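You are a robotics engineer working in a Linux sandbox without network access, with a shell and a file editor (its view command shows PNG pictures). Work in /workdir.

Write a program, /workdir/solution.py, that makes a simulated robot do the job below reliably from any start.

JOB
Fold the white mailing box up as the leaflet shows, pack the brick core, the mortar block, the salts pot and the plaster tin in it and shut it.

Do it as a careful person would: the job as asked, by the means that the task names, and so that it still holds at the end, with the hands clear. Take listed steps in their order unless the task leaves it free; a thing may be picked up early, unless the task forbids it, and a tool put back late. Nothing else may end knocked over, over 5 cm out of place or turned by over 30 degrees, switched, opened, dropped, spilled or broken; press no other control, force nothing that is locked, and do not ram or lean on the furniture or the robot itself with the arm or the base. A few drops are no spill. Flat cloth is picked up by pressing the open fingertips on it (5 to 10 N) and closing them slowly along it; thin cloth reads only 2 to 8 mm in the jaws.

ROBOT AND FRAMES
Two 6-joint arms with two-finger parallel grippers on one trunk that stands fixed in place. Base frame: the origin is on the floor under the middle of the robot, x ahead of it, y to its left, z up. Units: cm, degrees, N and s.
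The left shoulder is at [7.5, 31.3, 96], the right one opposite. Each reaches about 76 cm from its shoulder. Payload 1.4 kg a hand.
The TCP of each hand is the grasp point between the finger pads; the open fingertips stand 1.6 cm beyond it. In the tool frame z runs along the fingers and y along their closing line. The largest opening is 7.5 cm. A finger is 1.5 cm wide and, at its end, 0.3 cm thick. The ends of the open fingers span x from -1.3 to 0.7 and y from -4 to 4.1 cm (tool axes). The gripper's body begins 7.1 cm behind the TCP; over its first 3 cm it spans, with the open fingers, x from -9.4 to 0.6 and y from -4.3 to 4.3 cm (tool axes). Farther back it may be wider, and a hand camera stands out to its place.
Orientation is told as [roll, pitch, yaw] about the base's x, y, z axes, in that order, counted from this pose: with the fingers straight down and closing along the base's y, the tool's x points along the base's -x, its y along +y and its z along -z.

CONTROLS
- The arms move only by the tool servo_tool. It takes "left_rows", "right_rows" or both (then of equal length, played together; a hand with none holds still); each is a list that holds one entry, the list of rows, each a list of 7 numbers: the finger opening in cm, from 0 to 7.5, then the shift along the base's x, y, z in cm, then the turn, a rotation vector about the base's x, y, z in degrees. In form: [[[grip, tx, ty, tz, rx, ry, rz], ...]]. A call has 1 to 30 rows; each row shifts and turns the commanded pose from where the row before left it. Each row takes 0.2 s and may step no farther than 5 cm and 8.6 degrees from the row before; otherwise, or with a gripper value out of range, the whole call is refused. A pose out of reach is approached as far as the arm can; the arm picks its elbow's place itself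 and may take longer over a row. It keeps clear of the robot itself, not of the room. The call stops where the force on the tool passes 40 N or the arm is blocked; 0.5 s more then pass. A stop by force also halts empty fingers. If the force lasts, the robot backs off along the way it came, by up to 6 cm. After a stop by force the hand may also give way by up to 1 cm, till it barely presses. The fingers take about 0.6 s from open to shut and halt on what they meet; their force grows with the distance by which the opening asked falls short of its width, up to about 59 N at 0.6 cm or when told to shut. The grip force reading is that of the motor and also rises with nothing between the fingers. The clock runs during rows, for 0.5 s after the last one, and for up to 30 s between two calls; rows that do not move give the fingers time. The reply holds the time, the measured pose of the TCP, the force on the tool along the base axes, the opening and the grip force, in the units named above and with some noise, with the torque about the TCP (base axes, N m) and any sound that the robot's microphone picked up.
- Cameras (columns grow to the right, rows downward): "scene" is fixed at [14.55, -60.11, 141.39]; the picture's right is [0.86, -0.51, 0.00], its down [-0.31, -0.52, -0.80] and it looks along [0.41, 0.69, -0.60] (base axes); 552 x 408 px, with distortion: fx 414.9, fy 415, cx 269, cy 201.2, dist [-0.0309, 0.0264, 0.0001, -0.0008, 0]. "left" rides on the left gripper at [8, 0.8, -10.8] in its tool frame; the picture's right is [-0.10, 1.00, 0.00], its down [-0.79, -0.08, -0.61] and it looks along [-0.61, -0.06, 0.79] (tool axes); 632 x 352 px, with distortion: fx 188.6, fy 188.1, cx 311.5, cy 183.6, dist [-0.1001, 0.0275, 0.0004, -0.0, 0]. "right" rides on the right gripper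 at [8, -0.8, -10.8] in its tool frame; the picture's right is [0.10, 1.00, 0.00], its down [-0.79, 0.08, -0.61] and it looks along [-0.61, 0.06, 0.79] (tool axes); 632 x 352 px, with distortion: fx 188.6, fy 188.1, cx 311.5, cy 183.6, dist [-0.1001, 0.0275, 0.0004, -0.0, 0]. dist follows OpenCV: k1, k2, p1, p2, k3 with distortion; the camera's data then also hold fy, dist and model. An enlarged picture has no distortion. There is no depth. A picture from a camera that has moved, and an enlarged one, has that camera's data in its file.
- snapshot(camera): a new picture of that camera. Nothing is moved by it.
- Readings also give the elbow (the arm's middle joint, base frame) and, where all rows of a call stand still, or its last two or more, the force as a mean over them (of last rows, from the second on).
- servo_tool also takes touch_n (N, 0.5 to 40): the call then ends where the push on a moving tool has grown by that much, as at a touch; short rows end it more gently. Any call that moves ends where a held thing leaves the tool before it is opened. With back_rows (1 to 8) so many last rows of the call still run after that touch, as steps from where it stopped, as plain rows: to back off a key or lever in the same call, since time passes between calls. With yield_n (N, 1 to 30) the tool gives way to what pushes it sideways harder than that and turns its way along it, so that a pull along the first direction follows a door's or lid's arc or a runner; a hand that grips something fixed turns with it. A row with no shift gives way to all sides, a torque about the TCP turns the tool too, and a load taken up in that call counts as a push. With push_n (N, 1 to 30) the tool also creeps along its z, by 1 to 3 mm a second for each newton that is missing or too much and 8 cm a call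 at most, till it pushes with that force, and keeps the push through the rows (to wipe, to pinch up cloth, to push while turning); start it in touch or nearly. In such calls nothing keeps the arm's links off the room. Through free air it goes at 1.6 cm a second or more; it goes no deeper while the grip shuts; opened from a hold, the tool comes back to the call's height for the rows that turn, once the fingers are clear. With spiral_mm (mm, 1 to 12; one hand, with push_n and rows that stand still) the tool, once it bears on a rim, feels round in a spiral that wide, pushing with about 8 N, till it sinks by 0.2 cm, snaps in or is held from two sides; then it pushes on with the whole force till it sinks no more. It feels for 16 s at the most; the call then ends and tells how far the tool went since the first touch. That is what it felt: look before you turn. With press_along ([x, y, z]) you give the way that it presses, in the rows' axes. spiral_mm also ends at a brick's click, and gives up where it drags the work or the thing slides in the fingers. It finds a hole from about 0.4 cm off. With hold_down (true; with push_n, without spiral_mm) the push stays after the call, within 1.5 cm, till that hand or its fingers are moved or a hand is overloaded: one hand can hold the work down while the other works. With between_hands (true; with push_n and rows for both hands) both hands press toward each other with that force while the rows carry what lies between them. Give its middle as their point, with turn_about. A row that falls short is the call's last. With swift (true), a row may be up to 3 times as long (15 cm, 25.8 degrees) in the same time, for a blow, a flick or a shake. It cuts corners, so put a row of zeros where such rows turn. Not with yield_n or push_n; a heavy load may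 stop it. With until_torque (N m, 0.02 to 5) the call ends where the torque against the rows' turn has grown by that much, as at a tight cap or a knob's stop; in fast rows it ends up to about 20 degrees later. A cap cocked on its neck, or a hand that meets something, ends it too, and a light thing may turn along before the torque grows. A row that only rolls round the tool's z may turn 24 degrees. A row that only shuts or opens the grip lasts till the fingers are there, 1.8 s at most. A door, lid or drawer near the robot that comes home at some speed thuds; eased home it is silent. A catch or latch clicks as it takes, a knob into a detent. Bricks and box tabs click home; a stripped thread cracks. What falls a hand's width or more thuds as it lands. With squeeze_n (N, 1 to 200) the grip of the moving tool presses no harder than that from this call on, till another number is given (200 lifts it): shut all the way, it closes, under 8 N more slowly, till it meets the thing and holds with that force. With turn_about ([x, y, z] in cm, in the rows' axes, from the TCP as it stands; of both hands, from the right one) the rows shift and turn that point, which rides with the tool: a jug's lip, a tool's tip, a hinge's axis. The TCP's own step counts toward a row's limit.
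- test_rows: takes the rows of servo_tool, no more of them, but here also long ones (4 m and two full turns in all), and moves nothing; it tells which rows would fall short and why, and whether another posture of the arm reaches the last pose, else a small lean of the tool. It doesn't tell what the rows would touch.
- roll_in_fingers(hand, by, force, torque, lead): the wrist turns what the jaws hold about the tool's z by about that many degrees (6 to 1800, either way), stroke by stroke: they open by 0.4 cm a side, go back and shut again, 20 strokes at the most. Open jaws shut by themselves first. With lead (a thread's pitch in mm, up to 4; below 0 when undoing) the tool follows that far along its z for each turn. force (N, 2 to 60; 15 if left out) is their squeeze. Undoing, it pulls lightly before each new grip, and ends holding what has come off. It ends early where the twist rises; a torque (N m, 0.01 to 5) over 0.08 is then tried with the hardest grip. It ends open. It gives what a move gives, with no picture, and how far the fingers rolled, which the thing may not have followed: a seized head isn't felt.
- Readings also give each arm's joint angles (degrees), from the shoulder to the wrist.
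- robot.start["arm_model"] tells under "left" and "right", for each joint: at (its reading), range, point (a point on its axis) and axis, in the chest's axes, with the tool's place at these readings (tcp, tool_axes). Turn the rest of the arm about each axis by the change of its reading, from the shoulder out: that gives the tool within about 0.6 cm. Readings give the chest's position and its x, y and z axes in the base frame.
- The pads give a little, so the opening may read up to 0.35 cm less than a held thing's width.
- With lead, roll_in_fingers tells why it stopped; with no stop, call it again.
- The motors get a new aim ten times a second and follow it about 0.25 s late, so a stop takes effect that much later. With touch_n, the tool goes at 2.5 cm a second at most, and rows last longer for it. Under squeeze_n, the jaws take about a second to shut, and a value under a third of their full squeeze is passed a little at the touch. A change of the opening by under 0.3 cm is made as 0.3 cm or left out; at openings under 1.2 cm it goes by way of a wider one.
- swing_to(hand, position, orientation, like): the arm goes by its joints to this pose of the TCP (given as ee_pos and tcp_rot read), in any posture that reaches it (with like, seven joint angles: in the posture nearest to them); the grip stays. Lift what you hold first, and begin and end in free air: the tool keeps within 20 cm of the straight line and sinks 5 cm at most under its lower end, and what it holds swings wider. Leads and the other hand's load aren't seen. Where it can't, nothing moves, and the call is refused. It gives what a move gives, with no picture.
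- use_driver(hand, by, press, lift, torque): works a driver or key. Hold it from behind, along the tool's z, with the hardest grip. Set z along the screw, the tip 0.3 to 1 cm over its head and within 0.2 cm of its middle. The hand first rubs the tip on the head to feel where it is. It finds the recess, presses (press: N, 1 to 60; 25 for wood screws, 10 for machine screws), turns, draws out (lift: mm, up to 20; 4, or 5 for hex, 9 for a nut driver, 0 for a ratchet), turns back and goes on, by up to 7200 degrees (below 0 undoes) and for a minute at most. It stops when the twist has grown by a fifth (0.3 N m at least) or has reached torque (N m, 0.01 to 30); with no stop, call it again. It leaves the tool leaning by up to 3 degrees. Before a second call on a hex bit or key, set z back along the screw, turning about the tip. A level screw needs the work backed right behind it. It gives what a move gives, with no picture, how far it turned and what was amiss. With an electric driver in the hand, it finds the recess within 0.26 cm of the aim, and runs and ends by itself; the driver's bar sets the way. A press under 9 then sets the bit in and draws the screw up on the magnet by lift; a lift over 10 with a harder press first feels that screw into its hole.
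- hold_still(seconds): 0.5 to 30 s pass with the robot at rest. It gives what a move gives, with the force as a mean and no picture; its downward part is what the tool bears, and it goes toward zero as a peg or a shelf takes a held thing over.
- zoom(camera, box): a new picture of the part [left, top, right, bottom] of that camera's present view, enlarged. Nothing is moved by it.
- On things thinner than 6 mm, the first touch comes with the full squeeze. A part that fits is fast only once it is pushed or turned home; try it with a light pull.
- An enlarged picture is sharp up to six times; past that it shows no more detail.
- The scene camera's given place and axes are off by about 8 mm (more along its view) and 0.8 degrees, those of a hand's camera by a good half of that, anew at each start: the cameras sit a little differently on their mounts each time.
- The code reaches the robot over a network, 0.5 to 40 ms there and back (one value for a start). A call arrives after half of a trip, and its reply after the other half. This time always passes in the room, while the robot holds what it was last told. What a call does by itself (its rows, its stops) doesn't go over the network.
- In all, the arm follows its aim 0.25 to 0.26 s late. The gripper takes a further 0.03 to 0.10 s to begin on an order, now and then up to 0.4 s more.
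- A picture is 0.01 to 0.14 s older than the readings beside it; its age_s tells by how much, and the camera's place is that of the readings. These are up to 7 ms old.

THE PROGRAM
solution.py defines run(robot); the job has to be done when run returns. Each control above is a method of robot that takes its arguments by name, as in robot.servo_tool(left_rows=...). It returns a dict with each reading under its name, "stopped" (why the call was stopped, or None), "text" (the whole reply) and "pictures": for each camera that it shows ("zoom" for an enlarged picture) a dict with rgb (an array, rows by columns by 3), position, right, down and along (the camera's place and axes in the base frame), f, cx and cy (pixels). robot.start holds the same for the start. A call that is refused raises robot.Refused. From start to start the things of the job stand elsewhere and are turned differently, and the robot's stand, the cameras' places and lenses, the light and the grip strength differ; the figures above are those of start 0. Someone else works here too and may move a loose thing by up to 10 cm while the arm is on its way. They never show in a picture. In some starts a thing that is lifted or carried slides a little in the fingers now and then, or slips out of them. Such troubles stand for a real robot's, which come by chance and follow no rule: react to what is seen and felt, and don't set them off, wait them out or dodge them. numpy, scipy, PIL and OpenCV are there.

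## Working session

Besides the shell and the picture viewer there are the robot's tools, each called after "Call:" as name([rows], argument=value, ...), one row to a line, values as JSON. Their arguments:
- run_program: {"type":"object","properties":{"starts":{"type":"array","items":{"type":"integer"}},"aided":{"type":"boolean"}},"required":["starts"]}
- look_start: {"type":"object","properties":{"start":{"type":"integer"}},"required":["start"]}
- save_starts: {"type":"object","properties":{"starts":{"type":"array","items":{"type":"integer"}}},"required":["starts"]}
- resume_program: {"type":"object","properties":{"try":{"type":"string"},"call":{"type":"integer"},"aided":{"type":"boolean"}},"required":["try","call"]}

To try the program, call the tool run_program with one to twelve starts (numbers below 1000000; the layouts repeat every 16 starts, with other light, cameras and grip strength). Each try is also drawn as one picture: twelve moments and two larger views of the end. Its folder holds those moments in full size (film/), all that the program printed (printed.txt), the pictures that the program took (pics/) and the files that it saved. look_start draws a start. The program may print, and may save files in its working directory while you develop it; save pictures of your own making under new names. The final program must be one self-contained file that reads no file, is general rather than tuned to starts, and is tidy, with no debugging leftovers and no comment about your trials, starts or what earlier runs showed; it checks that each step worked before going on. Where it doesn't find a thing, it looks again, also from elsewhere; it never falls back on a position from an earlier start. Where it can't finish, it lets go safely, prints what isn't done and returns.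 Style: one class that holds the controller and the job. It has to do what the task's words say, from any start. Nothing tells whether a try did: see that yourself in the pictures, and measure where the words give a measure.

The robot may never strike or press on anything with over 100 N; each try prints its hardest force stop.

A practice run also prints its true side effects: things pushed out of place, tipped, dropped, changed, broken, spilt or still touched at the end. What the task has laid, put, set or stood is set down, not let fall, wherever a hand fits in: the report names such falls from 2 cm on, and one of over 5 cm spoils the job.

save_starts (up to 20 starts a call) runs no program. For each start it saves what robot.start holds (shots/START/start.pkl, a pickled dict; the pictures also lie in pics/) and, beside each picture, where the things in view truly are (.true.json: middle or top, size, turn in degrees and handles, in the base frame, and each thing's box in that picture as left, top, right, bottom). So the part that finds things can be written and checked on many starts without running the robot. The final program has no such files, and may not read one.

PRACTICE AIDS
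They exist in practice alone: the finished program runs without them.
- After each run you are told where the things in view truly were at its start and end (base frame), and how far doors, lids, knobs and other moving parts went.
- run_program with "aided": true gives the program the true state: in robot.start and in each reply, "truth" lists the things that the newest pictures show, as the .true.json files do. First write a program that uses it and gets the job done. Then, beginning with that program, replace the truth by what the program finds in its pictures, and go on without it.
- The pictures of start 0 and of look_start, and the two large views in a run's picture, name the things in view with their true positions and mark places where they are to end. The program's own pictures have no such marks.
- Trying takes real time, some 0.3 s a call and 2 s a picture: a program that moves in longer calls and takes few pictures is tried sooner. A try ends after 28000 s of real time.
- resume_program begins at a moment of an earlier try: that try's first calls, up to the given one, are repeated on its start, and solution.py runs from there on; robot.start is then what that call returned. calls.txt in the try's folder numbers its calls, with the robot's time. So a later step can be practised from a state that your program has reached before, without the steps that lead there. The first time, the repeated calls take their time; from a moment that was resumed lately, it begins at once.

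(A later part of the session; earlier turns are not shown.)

Call:
run_program(starts=[160,161,162,163,164,165,166,167,168,169,170,171], aided=false)

```text
start 160: the program ran to its end; ended at 1543 s after 805 calls; force stops 0; side effects: none; picture: runs/079_start160/film.png
truly, at the start (base frame, cm): white mailing box middle [47.0, 8.0, 74.1], turned 15.0 degrees; brick core middle [72.1, 39.1, 75.4], turned 20.0 degrees; white mailing box inside top [46.9, 8.2, 74.3], turned 15.0 degrees; mortar block middle [63.8, 52.3, 75.4], turned -166.0 degrees; salts pot middle [64.5, -23.9, 75.5], turned 43.0 degrees; plaster tin middle [45.7, -28.1, 75.3], turned 17.0 degrees; white mailing box left front ear middle [37.2, -5.2, 74.1], turned to -0.0 degrees (shut 90.0, open 0.0); white mailing box left side middle [34.5, 4.7, 74.1], turned to 0.0 degrees (shut 90.0, open 0.0); white mailing box left lid wing middle [30.2, 24.9, 74.1], turned to 0.0 degrees (shut 90.0, open 0.0); white mailing box left back ear middle [31.8, 14.6, 74.1], turned to 0.0 degrees (shut 90.0, open 0.0); white mailing box lid middle [41.7, 27.7, 74.1], turned to 0.0 degrees (shut 90.0, open 0.0); white mailing box back wall middle [44.2, 18.1, 74.1], turned to -0.0 degrees (shut 90.0, open 0.0); white mailing box lid flap middle [39.2, 36.8, 74.1], turned to 0.0 degrees (shut 90.0, open 0.0); white mailing box front wall middle [49.7, -2.0, 74.1], turned to -0.0 degrees (shut 90.0, open 0.0); white mailing box wall top middle [50.5, -5.0, 74.1], turned to -0.0 degrees (shut 90.0, open 0.0); white mailing box inner wall middle [51.3, -7.9, 74.1], turned to -0.0 degrees (shut 90.0, open 0.0)
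truly, at the end (base frame, cm): white mailing box middle [48.1, -13.1, 74.1], turned 9.0 degrees
truly, parts that move: white mailing box left front ear turns from 90 (shut) to 0 (open) degrees: -0 at the start, -23.9 to 148.5 on the way, 89.6 at the end; white mailing box left side turns from 90 (shut) to 0 (open) degrees: 0 at the start, 0 to 144.9 on the way, 89.7 at the end; white mailing box left lid wing turns from 90 (shut) to 0 (open) degrees: 0 at the start, 0 to 156.5 on the way, 92.8 at the end; white mailing box left back ear turns from 90 (shut) to 0 (open) degrees: 0 at the start, -23.9 to 148.9 on the way, 89.6 at the end; white mailing box lid turns from 90 (shut) to 0 (open) degrees: 0 at the start, -2.2 to 94.8 on the way, 94.8 at the end; white mailing box back wall turns from 90 (shut) to 0 (open) degrees: -0 at the start, -2 to 90.5 on the way, 87.9 at the end; white mailing box lid flap turns from 90 (shut) to 0 (open) degrees: 0 at the start, -15.7 to 112.6 on the way, 85 at the end; white mailing box front wall turns from 90 (shut) to 0 (open) degrees: -0 at the start, -1 to 91 on the way, 89.5 at the end

start 161: the program ran to its end; ended at 1364 s after 727 calls; force stops 0; side effects: none; picture: runs/079_start161/film.png
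truly, at the start (base frame, cm): white mailing box middle [43.1, -2.1, 74.1], turned 24.0 degrees; brick core middle [45.5, 30.0, 75.4], turned -48.0 degrees; white mailing box inside top [43.0, -1.9, 74.3], turned 24.0 degrees; mortar block middle [50.8, 41.9, 75.4], turned 145.0 degrees; salts pot middle [40.0, -48.0, 75.5], turned 76.0 degrees; plaster tin middle [30.7, -33.3, 75.3], turned 85.0 degrees; white mailing box left front ear middle [35.4, -16.7, 74.1], turned to -0.0 degrees (shut 90.0, open 0.0); white mailing box left side middle [31.3, -7.3, 74.1], turned to 0.0 degrees (shut 90.0, open 0.0); white mailing box lid middle [34.9, 16.5, 74.1], turned to -0.0 degrees (shut 90.0, open 0.0); white mailing box left lid wing middle [24.0, 12.0, 74.1], turned to 0.0 degrees (shut 90.0, open 0.0); white mailing box back wall middle [38.9, 7.4, 74.1], turned to -0.0 degrees (shut 90.0, open 0.0); white mailing box wall top middle [48.6, -14.5, 74.1], turned to -0.0 degrees (shut 90.0, open 0.0); white mailing box front wall middle [47.3, -11.6, 74.1], turned to -0.0 degrees (shut 90.0, open 0.0); white mailing box inner wall middle [49.8, -17.3, 74.1], turned to -0.0 degrees (shut 90.0, open 0.0); white mailing box left back ear middle [27.2, 2.1, 74.1], turned to 0.0 degrees (shut 90.0, open 0.0); white mailing box lid flap middle [31.1, 25.1, 74.1], turned to 0.0 degrees (shut 90.0, open 0.0)
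truly, at the end (base frame, cm): white mailing box middle [50.4, -13.4, 74.1], turned 11.0 degrees
truly, parts that move: white mailing box left front ear turns from 90 (shut) to 0 (open) degrees: -0 at the start, -73.6 to 149.1 on the way, 89.6 at the end; white mailing box left side turns from 90 (shut) to 0 (open) degrees: 0 at the start, 0 to 159.6 on the way, 90 at the end; white mailing box lid turns from 90 (shut) to 0 (open) degrees: -0 at the start, -0.6 to 94.8 on the way, 94.8 at the end; white mailing box left lid wing turns from 90 (shut) to 0 (open) degrees: 0 at the start, 0 to 157.9 on the way, 93.3 at the end; white mailing box back wall turns from 90 (shut) to 0 (open) degrees: -0 at the start, -1.9 to 90.5 on the way, 87.9 at the end; white mailing box wall top turns from 90 (shut) to 0 (open) degrees: -0 at the start, -0.2 to 98.1 on the way, 89.5 at the end; white mailing box front wall turns from 90 (shut) to 0 (open) degrees: -0 at the start, -1.7 to 90.5 on the way, 89.5 at the end; white mailing box inner wall turns from 90 (shut) to 0 (open) degrees: -0 at the start, -0 to 111.3 on the way, 89.8 at the end

start 162: the program ran to its end; ended at 1522 s after 765 calls; force stops 0; side effects: none; picture: runs/079_start162/film.png
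truly, at the start (base frame, cm): white mailing box middle [35.6, -2.5, 74.1], turned 28.0 degrees; brick core middle [35.5, 33.4, 75.4], turned 151.0 degrees; white mailing box inside top [35.5, -2.4, 74.3], turned 28.0 degrees; mortar block middle [44.8, 26.2, 75.4], turned -169.0 degrees; salts pot middle [28.4, -32.4, 75.5], turned 156.0 degrees; plaster tin middle [46.7, -45.4, 75.3], turned 50.0 degrees; white mailing box lid middle [25.9, 15.3, 74.1], turned to -0.0 degrees (shut 90.0, open 0.0); white mailing box back wall middle [30.6, 6.6, 74.1], turned to -0.0 degrees (shut 90.0, open 0.0); white mailing box right lid wing middle [36.1, 21.2, 74.1], turned to 0.0 degrees (shut 90.0, open 0.0); white mailing box left front ear middle [29.1, -17.7, 74.1], turned to -0.0 degrees (shut 90.0, open 0.0); white mailing box right back ear middle [42.1, 12.6, 74.1], turned to 0.0 degrees (shut 90.0, open 0.0); white mailing box left side middle [24.2, -8.7, 74.1], turned to 0.0 degrees (shut 90.0, open 0.0); white mailing box lid flap middle [21.4, 23.7, 74.1], turned to 0.0 degrees (shut 90.0, open 0.0); white mailing box front wall middle [40.5, -11.7, 74.1], turned to -0.0 degrees (shut 90.0, open 0.0); white mailing box wall top middle [42.0, -14.4, 74.1], turned to -0.0 degrees (shut 90.0, open 0.0); white mailing box left lid wing middle [15.4, 10.0, 74.1], turned to 0.0 degrees (shut 90.0, open 0.0)
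truly, at the end (base frame, cm): white mailing box middle [41.7, -14.9, 74.1], turned 5.0 degrees; white mailing box inside top [41.7, -14.7, 74.3], turned 5.0 degrees
truly, parts that move: white mailing box lid turns from 90 (shut) to 0 (open) degrees: -0 at the start, -0.8 to 94.8 on the way, 94.8 at the end; white mailing box back wall turns from 90 (shut) to 0 (open) degrees: -0 at the start, -4.3 to 90.5 on the way, 87.9 at the end; white mailing box right lid wing turns from 90 (shut) to 0 (open) degrees: 0 at the start, 0 to 157.4 on the way, 93.7 at the end; white mailing box left front ear turns from 90 (shut) to 0 (open) degrees: -0 at the start, -61.6 to 148.5 on the way, 89.6 at the end; white mailing box right back ear turns from 90 (shut) to 0 (open) degrees: 0 at the start, -74.5 to 149 on the way, 89.5 at the end; white mailing box left side turns from 90 (shut) to 0 (open) degrees: 0 at the start, 0 to 155.7 on the way, 90.1 at the end; white mailing box lid flap turns from 90 (shut) to 0 (open) degrees: 0 at the start, -19.2 to 115.4 on the way, 85 at the end; white mailing box front wall turns from 90 (shut) to 0 (open) degrees: -0 at the start, -0.7 to 90.5 on the way, 89.5 at the end

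start 163: the program ran to its end; ended at 1617 s after 801 calls; force stops 1, the hardest at 40 N; side effects: none; picture: runs/079_start163/film.png
truly, at the start (base frame, cm): white mailing box middle [50.1, 3.3, 74.1], turned -29.0 degrees; brick core middle [59.4, 38.1, 75.4], turned -84.0 degrees; white mailing box inside top [50.2, 3.5, 74.3], turned -29.0 degrees; mortar block middle [35.7, 22.5, 75.4], turned 105.0 degrees; salts pot middle [38.7, -24.9, 75.5], turned -95.0 degrees; plaster tin middle [62.0, -42.4, 75.3], turned -1.0 degrees; white mailing box left front ear middle [33.9, 0.8, 74.1], turned to -0.0 degrees (shut 90.0, open 0.0); white mailing box inner wall middle [42.0, -11.1, 74.1], turned to -0.0 degrees (shut 90.0, open 0.0); white mailing box wall top middle [43.5, -8.4, 74.1], turned to -0.0 degrees (shut 90.0, open 0.0); white mailing box front wall middle [45.0, -5.7, 74.1], turned to -0.0 degrees (shut 90.0, open 0.0); white mailing box left side middle [38.9, 9.7, 74.1], turned to 0.0 degrees (shut 90.0, open 0.0); white mailing box left lid wing middle [50.0, 27.1, 74.1], turned to 0.0 degrees (shut 90.0, open 0.0); white mailing box right front ear middle [56.3, -11.9, 74.1], turned to -0.0 degrees (shut 90.0, open 0.0); white mailing box left back ear middle [43.9, 18.6, 74.1], turned to 0.0 degrees (shut 90.0, open 0.0); white mailing box right side middle [61.4, -3.0, 74.1], turned to 0.0 degrees (shut 90.0, open 0.0); white mailing box lid flap middle [64.8, 29.2, 74.1], turned to 0.0 degrees (shut 90.0, open 0.0)
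truly, at the end (base frame, cm): white mailing box middle [51.0, -5.1, 74.1], turned 20.0 degrees
truly, parts that move: white mailing box left front ear turns from 90 (shut) to 0 (open) degrees: -0 at the start, -69.5 to 148.1 on the way, 89.6 at the end; white mailing box inner wall turns from 90 (shut) to 0 (open) degrees: -0 at the start, -0 to 111.1 on the way, 91.7 at the end; white mailing box wall top turns from 90 (shut) to 0 (open) degrees: -0 at the start, -0.3 to 97.1 on the way, 87.5 at the end; white mailing box front wall turns from 90 (shut) to 0 (open) degrees: -0 at the start, -2.2 to 90.5 on the way, 89.5 at the end; white mailing box left side turns from 90 (shut) to 0 (open) degrees: 0 at the start, 0 to 158.2 on the way, 89.7 at the end; white mailing box left lid wing turns from 90 (shut) to 0 (open) degrees: 0 at the start, 0 to 156.1 on the way, 92.1 at the end; white mailing box right front ear turns from 90 (shut) to 0 (open) degrees: -0 at the start, -74.3 to 148.3 on the way, 89.6 at the end; white mailing box left back ear turns from 90 (shut) to 0 (open) degrees: 0 at the start, -69.4 to 148.8 on the way, 89.5 at the end

start 164: the program ran to its end; ended at 1926 s after 969 calls; force stops 1, the hardest at 40 N; side effects: none; picture: runs/079_start164/film.png
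truly, at the start (base frame, cm): white mailing box middle [38.9, 5.5, 74.1], turned -15.0 degrees; brick core middle [36.5, 40.1, 75.4], turned 109.0 degrees; white mailing box inside top [38.9, 5.7, 74.3], turned -15.0 degrees; mortar block middle [25.4, 44.5, 75.4], turned -167.0 degrees; salts pot middle [56.5, -30.1, 75.5], turned -125.0 degrees; plaster tin middle [38.5, -29.1, 75.3], turned -86.0 degrees; white mailing box left front ear middle [23.8, -1.2, 74.1], turned to -0.0 degrees (shut 90.0, open 0.0); white mailing box left back ear middle [29.0, 18.7, 74.1], turned to 0.0 degrees (shut 90.0, open 0.0); white mailing box left lid wing middle [32.6, 28.5, 74.1], turned to 0.0 degrees (shut 90.0, open 0.0); white mailing box wall top middle [35.5, -7.6, 74.1], turned to -0.0 degrees (shut 90.0, open 0.0); white mailing box inner wall middle [34.7, -10.5, 74.1], turned to -0.0 degrees (shut 90.0, open 0.0); white mailing box front wall middle [36.3, -4.6, 74.1], turned to -0.0 degrees (shut 90.0, open 0.0); white mailing box back wall middle [41.5, 15.6, 74.1], turned to -0.0 degrees (shut 90.0, open 0.0); white mailing box lid middle [44.0, 25.2, 74.1], turned to 0.0 degrees (shut 90.0, open 0.0); white mailing box left side middle [26.4, 8.7, 74.1], turned to 0.0 degrees (shut 90.0, open 0.0); white mailing box lid flap middle [46.4, 34.3, 74.1], turned to 0.0 degrees (shut 90.0, open 0.0)
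truly, at the end (base frame, cm): white mailing box middle [47.5, -12.3, 74.1], turned 9.0 degrees
truly, parts that move: white mailing box left front ear turns from 90 (shut) to 0 (open) degrees: -0 at the start, -17 to 148.2 on the way, 89.6 at the end; white mailing box left back ear turns from 90 (shut) to 0 (open) degrees: 0 at the start, -17 to 149.5 on the way, 89.5 at the end; white mailing box left lid wing turns from 90 (shut) to 0 (open) degrees: 0 at the start, 0 to 154.8 on the way, 91.7 at the end; white mailing box wall top turns from 90 (shut) to 0 (open) degrees: -0 at the start, -0.1 to 98.4 on the way, 88.9 at the end; white mailing box inner wall turns from 90 (shut) to 0 (open) degrees: -0 at the start, -0.1 to 109.4 on the way, 90.4 at the end; white mailing box front wall turns from 90 (shut) to 0 (open) degrees: -0 at the start, -2.1 to 90.6 on the way, 89.5 at the end; white mailing box back wall turns from 90 (shut) to 0 (open) degrees: -0 at the start, -4.1 to 90.5 on the way, 87.9 at the end; white mailing box lid turns from 90 (shut) to 0 (open) degrees: 0 at the start, -0.7 to 94.8 on the way, 94.8 at the end

start 165: the program ran to its end; ended at 1727 s after 886 calls; force stops 1, the hardest at 40 N; side effects: none; picture: runs/079_start165/film.png
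truly, at the start (base frame, cm): white mailing box middle [52.8, 8.8, 74.1], turned 19.0 degrees; brick core middle [49.1, 48.3, 75.4], turned 93.0 degrees; white mailing box inside top [52.8, 9.0, 74.3], turned 19.0 degrees; mortar block middle [69.9, 46.1, 75.4], turned 148.0 degrees; salts pot middle [68.3, -27.4, 75.5], turned -77.0 degrees; plaster tin middle [52.6, -27.5, 75.3], turned 103.0 degrees; white mailing box left back ear middle [37.3, 14.3, 74.1], turned to 0.0 degrees (shut 90.0, open 0.0); white mailing box left lid wing middle [34.9, 24.5, 74.1], turned to 0.0 degrees (shut 90.0, open 0.0); white mailing box left side middle [40.6, 4.6, 74.1], turned to 0.0 degrees (shut 90.0, open 0.0); white mailing box lid middle [46.1, 28.0, 74.1], turned to 0.0 degrees (shut 90.0, open 0.0); white mailing box back wall middle [49.4, 18.7, 74.1], turned to -0.0 degrees (shut 90.0, open 0.0); white mailing box lid flap middle [43.0, 37.0, 74.1], turned to 0.0 degrees (shut 90.0, open 0.0); white mailing box left front ear middle [44.0, -5.1, 74.1], turned to -0.0 degrees (shut 90.0, open 0.0); white mailing box right lid wing middle [57.2, 32.2, 74.1], turned to 0.0 degrees (shut 90.0, open 0.0); white mailing box front wall middle [56.2, -1.0, 74.1], turned to -0.0 degrees (shut 90.0, open 0.0); white mailing box right back ear middle [61.6, 22.8, 74.1], turned to 0.0 degrees (shut 90.0, open 0.0)
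truly, at the end (base frame, cm): white mailing box middle [51.3, -5.1, 74.1], turned 14.0 degrees; white mailing box left front ear middle [46.1, -14.0, 76.9], turned to 89.6 degrees (shut 90.0, open 0.0); white mailing box left side middle [41.5, -7.5, 76.9], turned to 90.6 degrees (shut 90.0, open 0.0); white mailing box left lid wing middle [41.8, -6.9, 77.2], turned to 91.4 degrees (shut 90.0, open 0.0); white mailing box wall top middle [53.1, -12.3, 79.7], turned to 89.7 degrees (shut 90.0, open 0.0); white mailing box front wall middle [53.1, -12.6, 76.9], turned to 89.5 degrees (shut 90.0, open 0.0); white mailing box inner wall middle [53.0, -11.9, 76.9], turned to 89.6 degrees (shut 90.0, open 0.0); white mailing box lid flap middle [52.9, -11.5, 76.7], turned to 85.0 degrees (shut 90.0, open 0.0)
truly, parts that move: white mailing box left back ear turns from 90 (shut) to 0 (open) degrees: 0 at the start, -73.5 to 148.4 on the way, 89.5 at the end; white mailing box left lid wing turns from 90 (shut) to 0 (open) degrees: 0 at the start, 0 to 154.2 on the way, 91.4 at the end; white mailing box left side turns from 90 (shut) to 0 (open) degrees: 0 at the start, 0 to 159.5 on the way, 90.6 at the end; white mailing box lid turns from 90 (shut) to 0 (open) degrees: 0 at the start, -1 to 94.8 on the way, 94.8 at the end; white mailing box back wall turns from 90 (shut) to 0 (open) degrees: -0 at the start, -1.9 to 90.5 on the way, 87.9 at the end; white mailing box lid flap turns from 90 (shut) to 0 (open) degrees: 0 at the start, -10.6 to 114.7 on the way, 85 at the end; white mailing box left front ear turns from 90 (shut) to 0 (open) degrees: -0 at the start, -73.6 to 148.8 on the way, 89.6 at the end; white mailing box right lid wing turns from 90 (shut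) to 0 (open) degrees: 0 at the start, 0 to 152.5 on the way, 90.8 at the end

start 166: the program ran to its end; ended at 1715 s after 848 calls; force stops 0; side effects: none; picture: runs/079_start166/film.png
truly, at the start (base frame, cm): white mailing box middle [51.1, 3.8, 74.1], turned 26.0 degrees; brick core middle [31.9, 38.6, 75.4], turned -84.0 degrees; white mailing box inside top [51.0, 3.9, 74.3], turned 26.0 degrees; mortar block middle [52.0, 43.1, 75.4], turned 3.0 degrees; salts pot middle [41.3, -32.2, 75.5], turned 2.0 degrees; plaster tin middle [66.3, -30.6, 75.3], turned -144.0 degrees; white mailing box left lid wing middle [31.4, 17.1, 74.1], turned to 0.0 degrees (shut 90.0, open 0.0); white mailing box lid middle [42.1, 22.0, 74.1], turned to 0.0 degrees (shut 90.0, open 0.0); white mailing box left side middle [39.5, -1.9, 74.1], turned to 0.0 degrees (shut 90.0, open 0.0); white mailing box left back ear middle [35.0, 7.3, 74.1], turned to 0.0 degrees (shut 90.0, open 0.0); white mailing box back wall middle [46.5, 13.1, 74.1], turned to -0.0 degrees (shut 90.0, open 0.0); white mailing box left front ear middle [44.1, -11.1, 74.1], turned to -0.0 degrees (shut 90.0, open 0.0); white mailing box lid flap middle [37.9, 30.5, 74.1], turned to 0.0 degrees (shut 90.0, open 0.0); white mailing box right lid wing middle [52.5, 27.5, 74.1], turned to 0.0 degrees (shut 90.0, open 0.0); white mailing box right back ear middle [58.1, 18.7, 74.1], turned to 0.0 degrees (shut 90.0, open 0.0); white mailing box front wall middle [55.7, -5.6, 74.1], turned to -0.0 degrees (shut 90.0, open 0.0)
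truly, at the end (base frame, cm): white mailing box middle [51.7, -10.6, 74.1], turned 13.0 degrees
truly, parts that move: white mailing box left lid wing turns from 90 (shut) to 0 (open) degrees: 0 at the start, 0 to 154.7 on the way, 91.8 at the end; white mailing box lid turns from 90 (shut) to 0 (open) degrees: 0 at the start, -1.9 to 94.8 on the way, 94.8 at the end; white mailing box left side turns from 90 (shut) to 0 (open) degrees: 0 at the start, 0 to 158.6 on the way, 90.2 at the end; white mailing box left back ear turns from 90 (shut) to 0 (open) degrees: 0 at the start, -70.9 to 148.7 on the way, 89.5 at the end; white mailing box back wall turns from 90 (shut) to 0 (open) degrees: -0 at the start, -2.9 to 90.5 on the way, 87.9 at the end; white mailing box left front ear turns from 90 (shut) to 0 (open) degrees: -0 at the start, -71 to 148.7 on the way, 89.6 at the end; white mailing box lid flap turns from 90 (shut) to 0 (open) degrees: 0 at the start, -21.3 to 111.1 on the way, 84.9 at the end; white mailing box right lid wing turns from 90 (shut) to 0 (open) degrees: 0 at the start, 0 to 157.3 on the way, 93.2 at the end

start 167: the program ran to its end; ended at 1738 s after 867 calls; force stops 0; side effects: none; picture: runs/079_start167/film.png
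truly, at the start (base frame, cm): white mailing box middle [39.1, 1.2, 74.1], turned -4.0 degrees; brick core middle [49.7, 40.2, 75.4], turned -179.0 degrees; white mailing box inside top [39.1, 1.4, 74.3], turned -4.0 degrees; mortar block middle [50.3, 50.4, 75.4], turned 10.0 degrees; salts pot middle [42.4, -36.2, 75.5], turned -155.0 degrees; plaster tin middle [35.8, -25.7, 75.3], turned 140.0 degrees; white mailing box wall top middle [38.1, -12.3, 74.1], turned to -0.0 degrees (shut 90.0, open 0.0); white mailing box front wall middle [38.3, -9.2, 74.1], turned to -0.0 degrees (shut 90.0, open 0.0); white mailing box left front ear middle [25.5, -8.1, 74.1], turned to -0.0 degrees (shut 90.0, open 0.0); white mailing box inner wall middle [37.9, -15.3, 74.1], turned to -0.0 degrees (shut 90.0, open 0.0); white mailing box left lid wing middle [28.8, 22.7, 74.1], turned to 0.0 degrees (shut 90.0, open 0.0); white mailing box lid middle [40.5, 21.5, 74.1], turned to 0.0 degrees (shut 90.0, open 0.0); white mailing box left side middle [26.2, 2.1, 74.1], turned to 0.0 degrees (shut 90.0, open 0.0); white mailing box left back ear middle [26.9, 12.4, 74.1], turned to 0.0 degrees (shut 90.0, open 0.0); white mailing box back wall middle [39.8, 11.6, 74.1], turned to -0.0 degrees (shut 90.0, open 0.0); white mailing box lid flap middle [41.2, 30.9, 74.1], turned to 0.0 degrees (shut 90.0, open 0.0)
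truly, at the end (base frame, cm): white mailing box middle [51.2, -8.5, 74.1], turned 17.0 degrees; white mailing box left front ear middle [46.4, -17.6, 76.9], turned to 89.6 degrees (shut 90.0, open 0.0); white mailing box left side middle [41.5, -11.4, 76.9], turned to 90.0 degrees (shut 90.0, open 0.0); white mailing box left lid wing middle [41.9, -10.8, 77.2], turned to 92.9 degrees (shut 90.0, open 0.0); white mailing box wall top middle [53.3, -15.5, 79.7], turned to 89.1 degrees (shut 90.0, open 0.0); white mailing box front wall middle [53.4, -15.9, 76.9], turned to 89.5 degrees (shut 90.0, open 0.0); white mailing box inner wall middle [53.2, -15.2, 77.0], turned to 90.1 degrees (shut 90.0, open 0.0); white mailing box lid flap middle [53.1, -14.7, 76.7], turned to 85.0 degrees (shut 90.0, open 0.0); white mailing box lid middle [51.0, -7.8, 79.3], turned to 94.8 degrees (shut 90.0, open 0.0); white mailing box left back ear middle [42.2, -3.5, 76.9], turned to 89.5 degrees (shut 90.0, open 0.0)
truly, parts that move: white mailing box wall top turns from 90 (shut) to 0 (open) degrees: -0 at the start, -0.3 to 98.5 on the way, 89.1 at the end; white mailing box front wall turns from 90 (shut) to 0 (open) degrees: -0 at the start, -2.3 to 90.5 on the way, 89.5 at the end; white mailing box left front ear turns from 90 (shut) to 0 (open) degrees: -0 at the start, -46.9 to 149.2 on the way, 89.6 at the end; white mailing box inner wall turns from 90 (shut) to 0 (open) degrees: -0 at the start, -0 to 109.5 on the way, 90.1 at the end; white mailing box left lid wing turns from 90 (shut) to 0 (open) degrees: 0 at the start, 0 to 157.1 on the way, 92.9 at the end; white mailing box lid turns from 90 (shut) to 0 (open) degrees: 0 at the start, -0.4 to 94.8 on the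 way, 94.8 at the end; white mailing box left side turns from 90 (shut) to 0 (open) degrees: 0 at the start, 0 to 151.5 on the way, 90 at the end; white mailing box left back ear turns from 90 (shut) to 0 (open) degrees: 0 at the start, -46.8 to 148.2 on the way, 89.5 at the end

start 168: the program ran to its end; ended at 1532 s after 754 calls; force stops 0; side effects: none; picture: runs/079_start168/film.png
truly, at the start (base frame, cm): white mailing box middle [34.5, -4.3, 74.1], turned -4.0 degrees; brick core middle [30.4, 44.7, 75.4], turned -50.0 degrees; white mailing box inside top [34.6, -4.1, 74.3], turned -4.0 degrees; mortar block middle [28.7, 33.0, 75.4], turned -94.0 degrees; salts pot middle [45.8, -27.7, 75.5], turned -62.0 degrees; plaster tin middle [36.7, -35.8, 75.3], turned -37.0 degrees; white mailing box front wall middle [33.8, -14.7, 74.1], turned to -0.0 degrees (shut 90.0, open 0.0); white mailing box wall top middle [33.5, -17.8, 74.1], turned to -0.0 degrees (shut 90.0, open 0.0); white mailing box inner wall middle [33.3, -20.8, 74.1], turned to -0.0 degrees (shut 90.0, open 0.0); white mailing box left front ear middle [20.9, -13.6, 74.1], turned to -0.0 degrees (shut 90.0, open 0.0); white mailing box left side middle [21.7, -3.3, 74.1], turned to 0.0 degrees (shut 90.0, open 0.0); white mailing box right front ear middle [46.6, -15.5, 74.1], turned to -0.0 degrees (shut 90.0, open 0.0); white mailing box right side middle [47.4, -5.3, 74.1], turned to 0.0 degrees (shut 90.0, open 0.0); white mailing box back wall middle [35.3, 6.1, 74.1], turned to -0.0 degrees (shut 90.0, open 0.0); white mailing box left lid wing middle [24.4, 17.2, 74.1], turned to 0.0 degrees (shut 90.0, open 0.0); white mailing box lid middle [36.1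, 16.0, 74.1], turned to 0.0 degrees (shut 90.0, open 0.0)
truly, at the end (base frame, cm): white mailing box middle [48.1, -11.6, 74.1], turned 10.0 degrees
truly, parts that move: white mailing box front wall turns from 90 (shut) to 0 (open) degrees: -0 at the start, -2.7 to 90.5 on the way, 89.5 at the end; white mailing box wall top turns from 90 (shut) to 0 (open) degrees: -0 at the start, -0.2 to 98.4 on the way, 83.8 at the end; white mailing box inner wall turns from 90 (shut) to 0 (open) degrees: -0 at the start, -0 to 111.6 on the way, 95.4 at the end; white mailing box left front ear turns from 90 (shut) to 0 (open) degrees: -0 at the start, -65 to 148.4 on the way, 89.6 at the end; white mailing box left side turns from 90 (shut) to 0 (open) degrees: 0 at the start, 0 to 157.7 on the way, 89.9 at the end; white mailing box right front ear turns from 90 (shut) to 0 (open) degrees: -0 at the start, -78.2 to 149.2 on the way, 89.6 at the end; white mailing box right side turns from 90 (shut) to 0 (open) degrees: 0 at the start, 0 to 160.9 on the way, 91.4 at the end; white mailing box back wall turns from 90 (shut) to 0 (open) degrees: -0 at the start, -2.4 to 90.5 on the way, 87.9 at the end

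start 169: the program ran to its end; ended at 1454 s after 753 calls; force stops 0; side effects: none; picture: runs/079_start169/film.png
truly, at the start (base frame, cm): white mailing box middle [34.8, -6.1, 74.1], turned 35.0 degrees; brick core middle [30.9, 33.1, 75.4], turned 28.0 degrees; white mailing box inside top [34.7, -6.0, 74.3], turned 35.0 degrees; mortar block middle [54.2, 32.6, 75.4], turned -105.0 degrees; salts pot middle [44.9, -38.0, 75.5], turned 83.0 degrees; plaster tin middle [28.2, -36.4, 75.3], turned 119.0 degrees; white mailing box back wall middle [28.8, 2.4, 74.1], turned to -0.0 degrees (shut 90.0, open 0.0); white mailing box front wall middle [40.7, -14.7, 74.1], turned to -0.0 degrees (shut 90.0, open 0.0); white mailing box left front ear middle [30.1, -21.9, 74.1], turned to -0.0 degrees (shut 90.0, open 0.0); white mailing box wall top middle [42.5, -17.2, 74.1], turned to -0.0 degrees (shut 90.0, open 0.0); white mailing box right back ear middle [39.5, 9.7, 74.1], turned to 0.0 degrees (shut 90.0, open 0.0); white mailing box inner wall middle [44.2, -19.7, 74.1], turned to -0.0 degrees (shut 90.0, open 0.0); white mailing box lid middle [23.2, 10.5, 74.1], turned to -0.0 degrees (shut 90.0, open 0.0); white mailing box right lid wing middle [32.6, 17.6, 74.1], turned to 0.0 degrees (shut 90.0, open 0.0); white mailing box left side middle [24.2, -13.5, 74.1], turned to 0.0 degrees (shut 90.0, open 0.0); white mailing box right side middle [45.4, 1.3, 74.1], turned to -0.0 degrees (shut 90.0, open 0.0)
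truly, at the end (base frame, cm): white mailing box middle [48.4, -15.4, 74.1], turned 10.0 degrees; white mailing box left front ear middle [42.5, -23.9, 76.9], turned to 89.6 degrees (shut 90.0, open 0.0); white mailing box left side middle [38.4, -17.1, 76.9], turned to 89.9 degrees (shut 90.0, open 0.0); white mailing box left lid wing middle [38.9, -16.6, 77.2], turned to 93.3 degrees (shut 90.0, open 0.0); white mailing box wall top middle [49.6, -22.7, 79.6], turned to 90.8 degrees (shut 90.0, open 0.0); white mailing box front wall middle [49.7, -23.0, 76.9], turned to 89.5 degrees (shut 90.0, open 0.0); white mailing box inner wall middle [49.6, -22.3, 76.9], turned to 88.4 degrees (shut 90.0, open 0.0); white mailing box lid flap middle [49.5, -21.8, 76.7], turned to 85.0 degrees (shut 90.0, open 0.0); white mailing box lid middle [48.3, -14.7, 79.3], turned to 94.8 degrees (shut 90.0, open 0.0); white mailing box left back ear middle [40.0, -9.4, 76.9], turned to 89.5 degrees (shut 90.0, open 0.0); white mailing box back wall middle [47.1, -7.8, 76.9], turned to 87.9 degrees (shut 90.0, open 0.0)
truly, parts that move: white mailing box back wall turns from 90 (shut) to 0 (open) degrees: -0 at the start, -3.3 to 90.5 on the way, 87.9 at the end; white mailing box front wall turns from 90 (shut) to 0 (open) degrees: -0 at the start, -1.1 to 90.5 on the way, 89.5 at the end; white mailing box left front ear turns from 90 (shut) to 0 (open) degrees: -0 at the start, -63.6 to 148.9 on the way, 89.6 at the end; white mailing box wall top turns from 90 (shut) to 0 (open) degrees: -0 at the start, -0.2 to 98.6 on the way, 90.8 at the end; white mailing box right back ear turns from 90 (shut) to 0 (open) degrees: 0 at the start, -75.6 to 149.2 on the way, 89.5 at the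 end; white mailing box inner wall turns from 90 (shut) to 0 (open) degrees: -0 at the start, -0 to 108.8 on the way, 88.4 at the end; white mailing box lid turns from 90 (shut) to 0 (open) degrees: -0 at the start, -0.5 to 94.8 on the way, 94.8 at the end; white mailing box right lid wing turns from 90 (shut) to 0 (open) degrees: 0 at the start, 0 to 157.3 on the way, 93.3 at the end

start 170: the program ran to its end; ended at 1867 s after 944 calls; force stops 0; side effects: none; picture: runs/079_start170/film.png
truly, at the start (base frame, cm): white mailing box middle [47.0, 10.7, 74.1], turned 148.0 degrees; brick core middle [31.4, 35.0, 75.4], turned -139.0 degrees; white mailing box inside top [47.0, 10.5, 74.3], turned 148.0 degrees; mortar block middle [43.9, 46.7, 75.4], turned -43.0 degrees; salts pot middle [47.5, -22.6, 75.5], turned -111.0 degrees; plaster tin middle [31.1, -33.2, 75.3], turned 142.0 degrees; white mailing box right side middle [36.1, 17.5, 74.1], turned to 0.0 degrees (shut 90.0, open 0.0); white mailing box lid middle [36.3, -6.6, 74.1], turned to 0.0 degrees (shut 90.0, open 0.0); white mailing box lid flap middle [31.3, -14.6, 74.1], turned to -0.0 degrees (shut 90.0, open 0.0); white mailing box right front ear middle [41.5, 26.2, 74.1], turned to -0.0 degrees (shut 90.0, open 0.0); white mailing box right lid wing middle [26.1, -0.6, 74.1], turned to 0.0 degrees (shut 90.0, open 0.0); white mailing box right back ear middle [30.7, 8.8, 74.1], turned to 0.0 degrees (shut 90.0, open 0.0); white mailing box back wall middle [41.5, 1.8, 74.1], turned to -0.0 degrees (shut 90.0, open 0.0); white mailing box left lid wing middle [46.1, -13.1, 74.1], turned to 0.0 degrees (shut 90.0, open 0.0); white mailing box front wall middle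 [52.6, 19.5, 74.1], turned to -0.0 degrees (shut 90.0, open 0.0); white mailing box wall top middle [54.2, 22.1, 74.1], turned to -0.0 degrees (shut 90.0, open 0.0)
truly, at the end (base frame, cm): white mailing box middle [50.9, -9.1, 74.1], turned 12.0 degrees
truly, parts that move: white mailing box right side turns from 90 (shut) to 0 (open) degrees: 0 at the start, 0 to 158.1 on the way, 90.1 at the end; white mailing box lid turns from 90 (shut) to 0 (open) degrees: 0 at the start, -0.3 to 94.8 on the way, 94.8 at the end; white mailing box lid flap turns from 90 (shut) to 0 (open) degrees: -0 at the start, -17.1 to 111.8 on the way, 85 at the end; white mailing box right front ear turns from 90 (shut) to 0 (open) degrees: -0 at the start, -68.4 to 149 on the way, 89.6 at the end; white mailing box right lid wing turns from 90 (shut) to 0 (open) degrees: 0 at the start, 0 to 158.4 on the way, 93.7 at the end; white mailing box right back ear turns from 90 (shut) to 0 (open) degrees: 0 at the start, -68.3 to 148.3 on the way, 89.5 at the end; white mailing box back wall turns from 90 (shut) to 0 (open) degrees: -0 at the start, -2.3 to 90.5 on the way, 87.9 at the end; white mailing box left lid wing turns from 90 (shut) to 0 (open) degrees: 0 at the start, 0 to 157.4 on the way, 93.3 at the end

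start 171: the program ran to its end; ended at 1480 s after 757 calls; force stops 0; side effects: none; picture: runs/079_start171/film.png
truly, at the start (base frame, cm): white mailing box middle [44.8, 5.5, 74.1], turned -24.0 degrees; brick core middle [54.5, 42.9, 75.4], turned 170.0 degrees; white mailing box inside top [44.8, 5.7, 74.3], turned -24.0 degrees; mortar block middle [47.2, 49.0, 75.4], turned 3.0 degrees; salts pot middle [45.1, -22.5, 75.5], turned 48.0 degrees; plaster tin middle [33.0, -27.1, 75.3], turned -119.0 degrees; white mailing box left front ear middle [28.8, 1.3, 74.1], turned to -0.0 degrees (shut 90.0, open 0.0); white mailing box inner wall middle [38.1, -9.7, 74.1], turned to -0.0 degrees (shut 90.0, open 0.0); white mailing box wall top middle [39.3, -6.9, 74.1], turned to -0.0 degrees (shut 90.0, open 0.0); white mailing box front wall middle [40.6, -4.0, 74.1], turned to -0.0 degrees (shut 90.0, open 0.0); white mailing box left side middle [32.9, 10.7, 74.1], turned to 0.0 degrees (shut 90.0, open 0.0); white mailing box left back ear middle [37.1, 20.1, 74.1], turned to 0.0 degrees (shut 90.0, open 0.0); white mailing box right front ear middle [52.4, -9.1, 74.1], turned to -0.0 degrees (shut 90.0, open 0.0); white mailing box left lid wing middle [42.3, 29.2, 74.1], turned to 0.0 degrees (shut 90.0, open 0.0); white mailing box back wall middle [49.0, 15.0, 74.1], turned to -0.0 degrees (shut 90.0, open 0.0); white mailing box right side middle [56.6, 0.3, 74.1], turned to 0.0 degrees (shut 90.0, open 0.0)
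truly, at the end (base frame, cm): white mailing box middle [50.3, -7.1, 74.1], turned 13.0 degrees; white mailing box left front ear middle [44.9, -15.9, 76.9], turned to 89.6 degrees (shut 90.0, open 0.0); white mailing box left side middle [40.4, -9.4, 76.9], turned to 90.3 degrees (shut 90.0, open 0.0); white mailing box wall top middle [51.9, -14.3, 79.7], turned to 85.4 degrees (shut 90.0, open 0.0); white mailing box left lid wing middle [40.8, -8.8, 77.2], turned to 90.8 degrees (shut 90.0, open 0.0); white mailing box front wall middle [52.0, -14.6, 76.9], turned to 89.5 degrees (shut 90.0, open 0.0); white mailing box inner wall middle [51.9, -13.9, 77.0], turned to 93.8 degrees (shut 90.0, open 0.0); white mailing box lid flap middle [51.8, -13.5, 76.7], turned to 85.0 degrees (shut 90.0, open 0.0); white mailing box lid middle [50.1, -6.4, 79.3], turned to 94.8 degrees (shut 90.0, open 0.0)
truly, parts that move: white mailing box left front ear turns from 90 (shut) to 0 (open) degrees: -0 at the start, -70.5 to 148.6 on the way, 89.6 at the end; white mailing box inner wall turns from 90 (shut) to 0 (open) degrees: -0 at the start, -0 to 111.3 on the way, 93.8 at the end; white mailing box wall top turns from 90 (shut) to 0 (open) degrees: -0 at the start, -0.2 to 97.5 on the way, 85.4 at the end; white mailing box front wall turns from 90 (shut) to 0 (open) degrees: -0 at the start, -1.5 to 90.5 on the way, 89.5 at the end; white mailing box left side turns from 90 (shut) to 0 (open) degrees: 0 at the start, 0 to 158.5 on the way, 90.3 at the end; white mailing box left back ear turns from 90 (shut) to 0 (open) degrees: 0 at the start, -70.5 to 146.6 on the way, 89.5 at the end; white mailing box right front ear turns from 90 (shut) to 0 (open) degrees: -0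 at the start, -70.4 to 148.5 on the way, 89.6 at the end; white mailing box left lid wing turns from 90 (shut) to 0 (open) degrees: 0 at the start, 0 to 152.4 on the way, 90.8 at the end
```

```bash
cd /workdir && cmp solution.py final_079.py && echo same && for d in runs/079_*; do echo "$d printed: [$(cat $d/printed.txt)] $(ls $d/film | tail -2 | tr '\n' ' ')"; done; ls runs/079_start160/pics | tail -30 | tr '\n' ' '; cat runs/079_start160/pics/$(ls runs/079_start160/pics | grep zoom.json | tail -1) | head -c 600
python - <<'E'
import glob,cv2,numpy as np
ims=[]
for d in sorted(glob.glob('runs/079_*')):
    f=sorted(glob.glob(d+'/pics/*_zoom.png'),key=lambda s:int(s.split('/')[-1].split('_')[0]))[-1]
    im=cv2.imread(f); h,w=im.shape[:2]; k=min(400/w,300/h); im=cv2.resize(im,None,fx=k,fy=k,interpolation=cv2.INTER_AREA)
    t=np.zeros((300,400,3),np.uint8); t[:im.shape[0],:im.shape[1]]=im; cv2.putText(t,d[-3:],(5,25),0,.8,(0,255,255),2); ims.append(t)
cv2.imwrite('/tmp/end079.png',np.vstack([np.hstack(ims[i:i+4]) for i in (0,4,8)]))
E
```

```text
same
runs/079_start160 printed: [] 10_1313s.png 11_1543s.png 
runs/079_start161 printed: [] 10_1161s.png 11_1364s.png 
runs/079_start162 printed: [] 10_1329s.png 11_1522s.png 
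runs/079_start163 printed: [] 10_1414s.png 11_1617s.png 
runs/079_start164 printed: [] 10_1719s.png 11_1926s.png 
runs/079_start165 printed: [] 10_1569s.png 11_1727s.png 
runs/079_start166 printed: [] 10_1532s.png 11_1715s.png 
runs/079_start167 printed: [] 10_1485s.png 11_1738s.png 
runs/079_start168 printed: [] 10_1358s.png 11_1532s.png 
runs/079_start169 printed: [] 10_1301s.png 11_1454s.png 
runs/079_start170 printed: [] 10_1595s.png 11_1867s.png 
runs/079_start171 printed: [] 10_1310s.png 11_1480s.png 
792_zoom.json 792_zoom.png 793_left.json 793_left.png 794_right.json 794_right.png 798_zoom.json 798_zoom.png 799_left.json 799_left.png 800_right.json 800_right.png 804_zoom.json 804_zoom.png 805_left.json 805_left.png 806_right.json 806_right.png 852_zoom.json 852_zoom.png 853_left.json 853_left.png 854_right.json 854_right.png 857_zoom.json 857_zoom.png 858_left.json 858_left.png 859_right.json 859_right.png {"position": [30.52, -65.49, 141.42], "right": [0.9689, -0.2474, 0.0], "down": [-0.1519, -0.5947, -0.7895], "along": [0.1953, 0.765, -0.6138], "f": 1211.2, "cx": 233.8, "cy": -73.3, "age_s": 0.043}
```

View /tmp/end079.png

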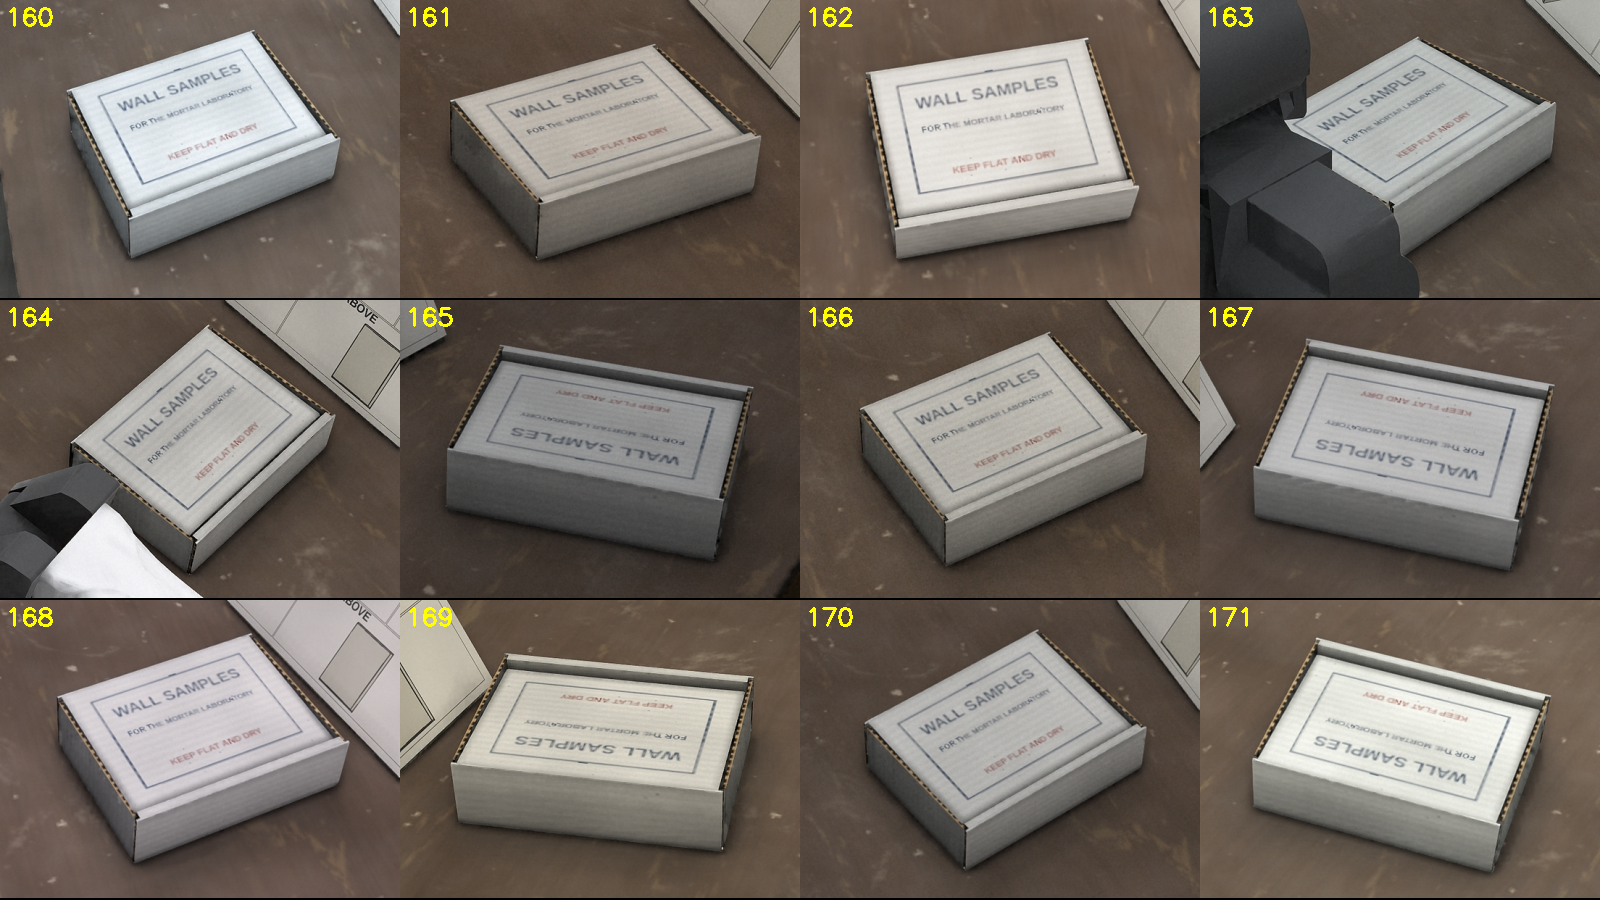

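```bash
cd /workdir; cmp solution.py final_079.py && echo same; ls runs | grep 079; ls runs/079_start160/pics | tail -30; ls runs/079_start160/film
```

```text
same
079_start160
079_start161
079_start162
079_start163
079_start164
079_start165
079_start166
079_start167
079_start168
079_start169
079_start170
079_start171
792_zoom.json
792_zoom.png
793_left.json
793_left.png
794_right.json
794_right.png
798_zoom.json
798_zoom.png
799_left.json
799_left.png
800_right.json
800_right.png
804_zoom.json
804_zoom.png
805_left.json
805_left.png
806_right.json
806_right.png
852_zoom.json
852_zoom.png
853_left.json
853_left.png
854_right.json
854_right.png
857_zoom.json
857_zoom.png
858_left.json
858_left.png
859_right.json
859_right.png
00_0s.png
01_31s.png
02_65s.png
03_143s.png
04_223s.png
05_344s.png
06_472s.png
07_671s.png
08_896s.png
09_1112s.png
10_1313s.png
11_1543s.png
```

```bash
cd /workdir; cat > /tmp/m.py <<'E'
import glob,cv2,numpy as np,sys
rows=[]
for k in (-3,):
  ims=[]
  for d in sorted(glob.glob('runs/079_start*')):
    z=sorted(glob.glob(d+'/pics/*_zoom.png'),key=lambda p:int(p.split('/')[-1].split('_')[0]))
    im=cv2.imread(z[k]); im=cv2.resize(im,(480,360)); cv2.putText(im,d[-3:]+' '+z[k].split('/')[-1],(5,18),0,0.6,(0,0,255),2); ims.append(im)
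  cv2.imwrite('/tmp/pre079.png',np.vstack([np.hstack(ims[i:i+4]) for i in range(0,12,4)]))
E
python3 /tmp/m.py
```

```text
(no output)
```

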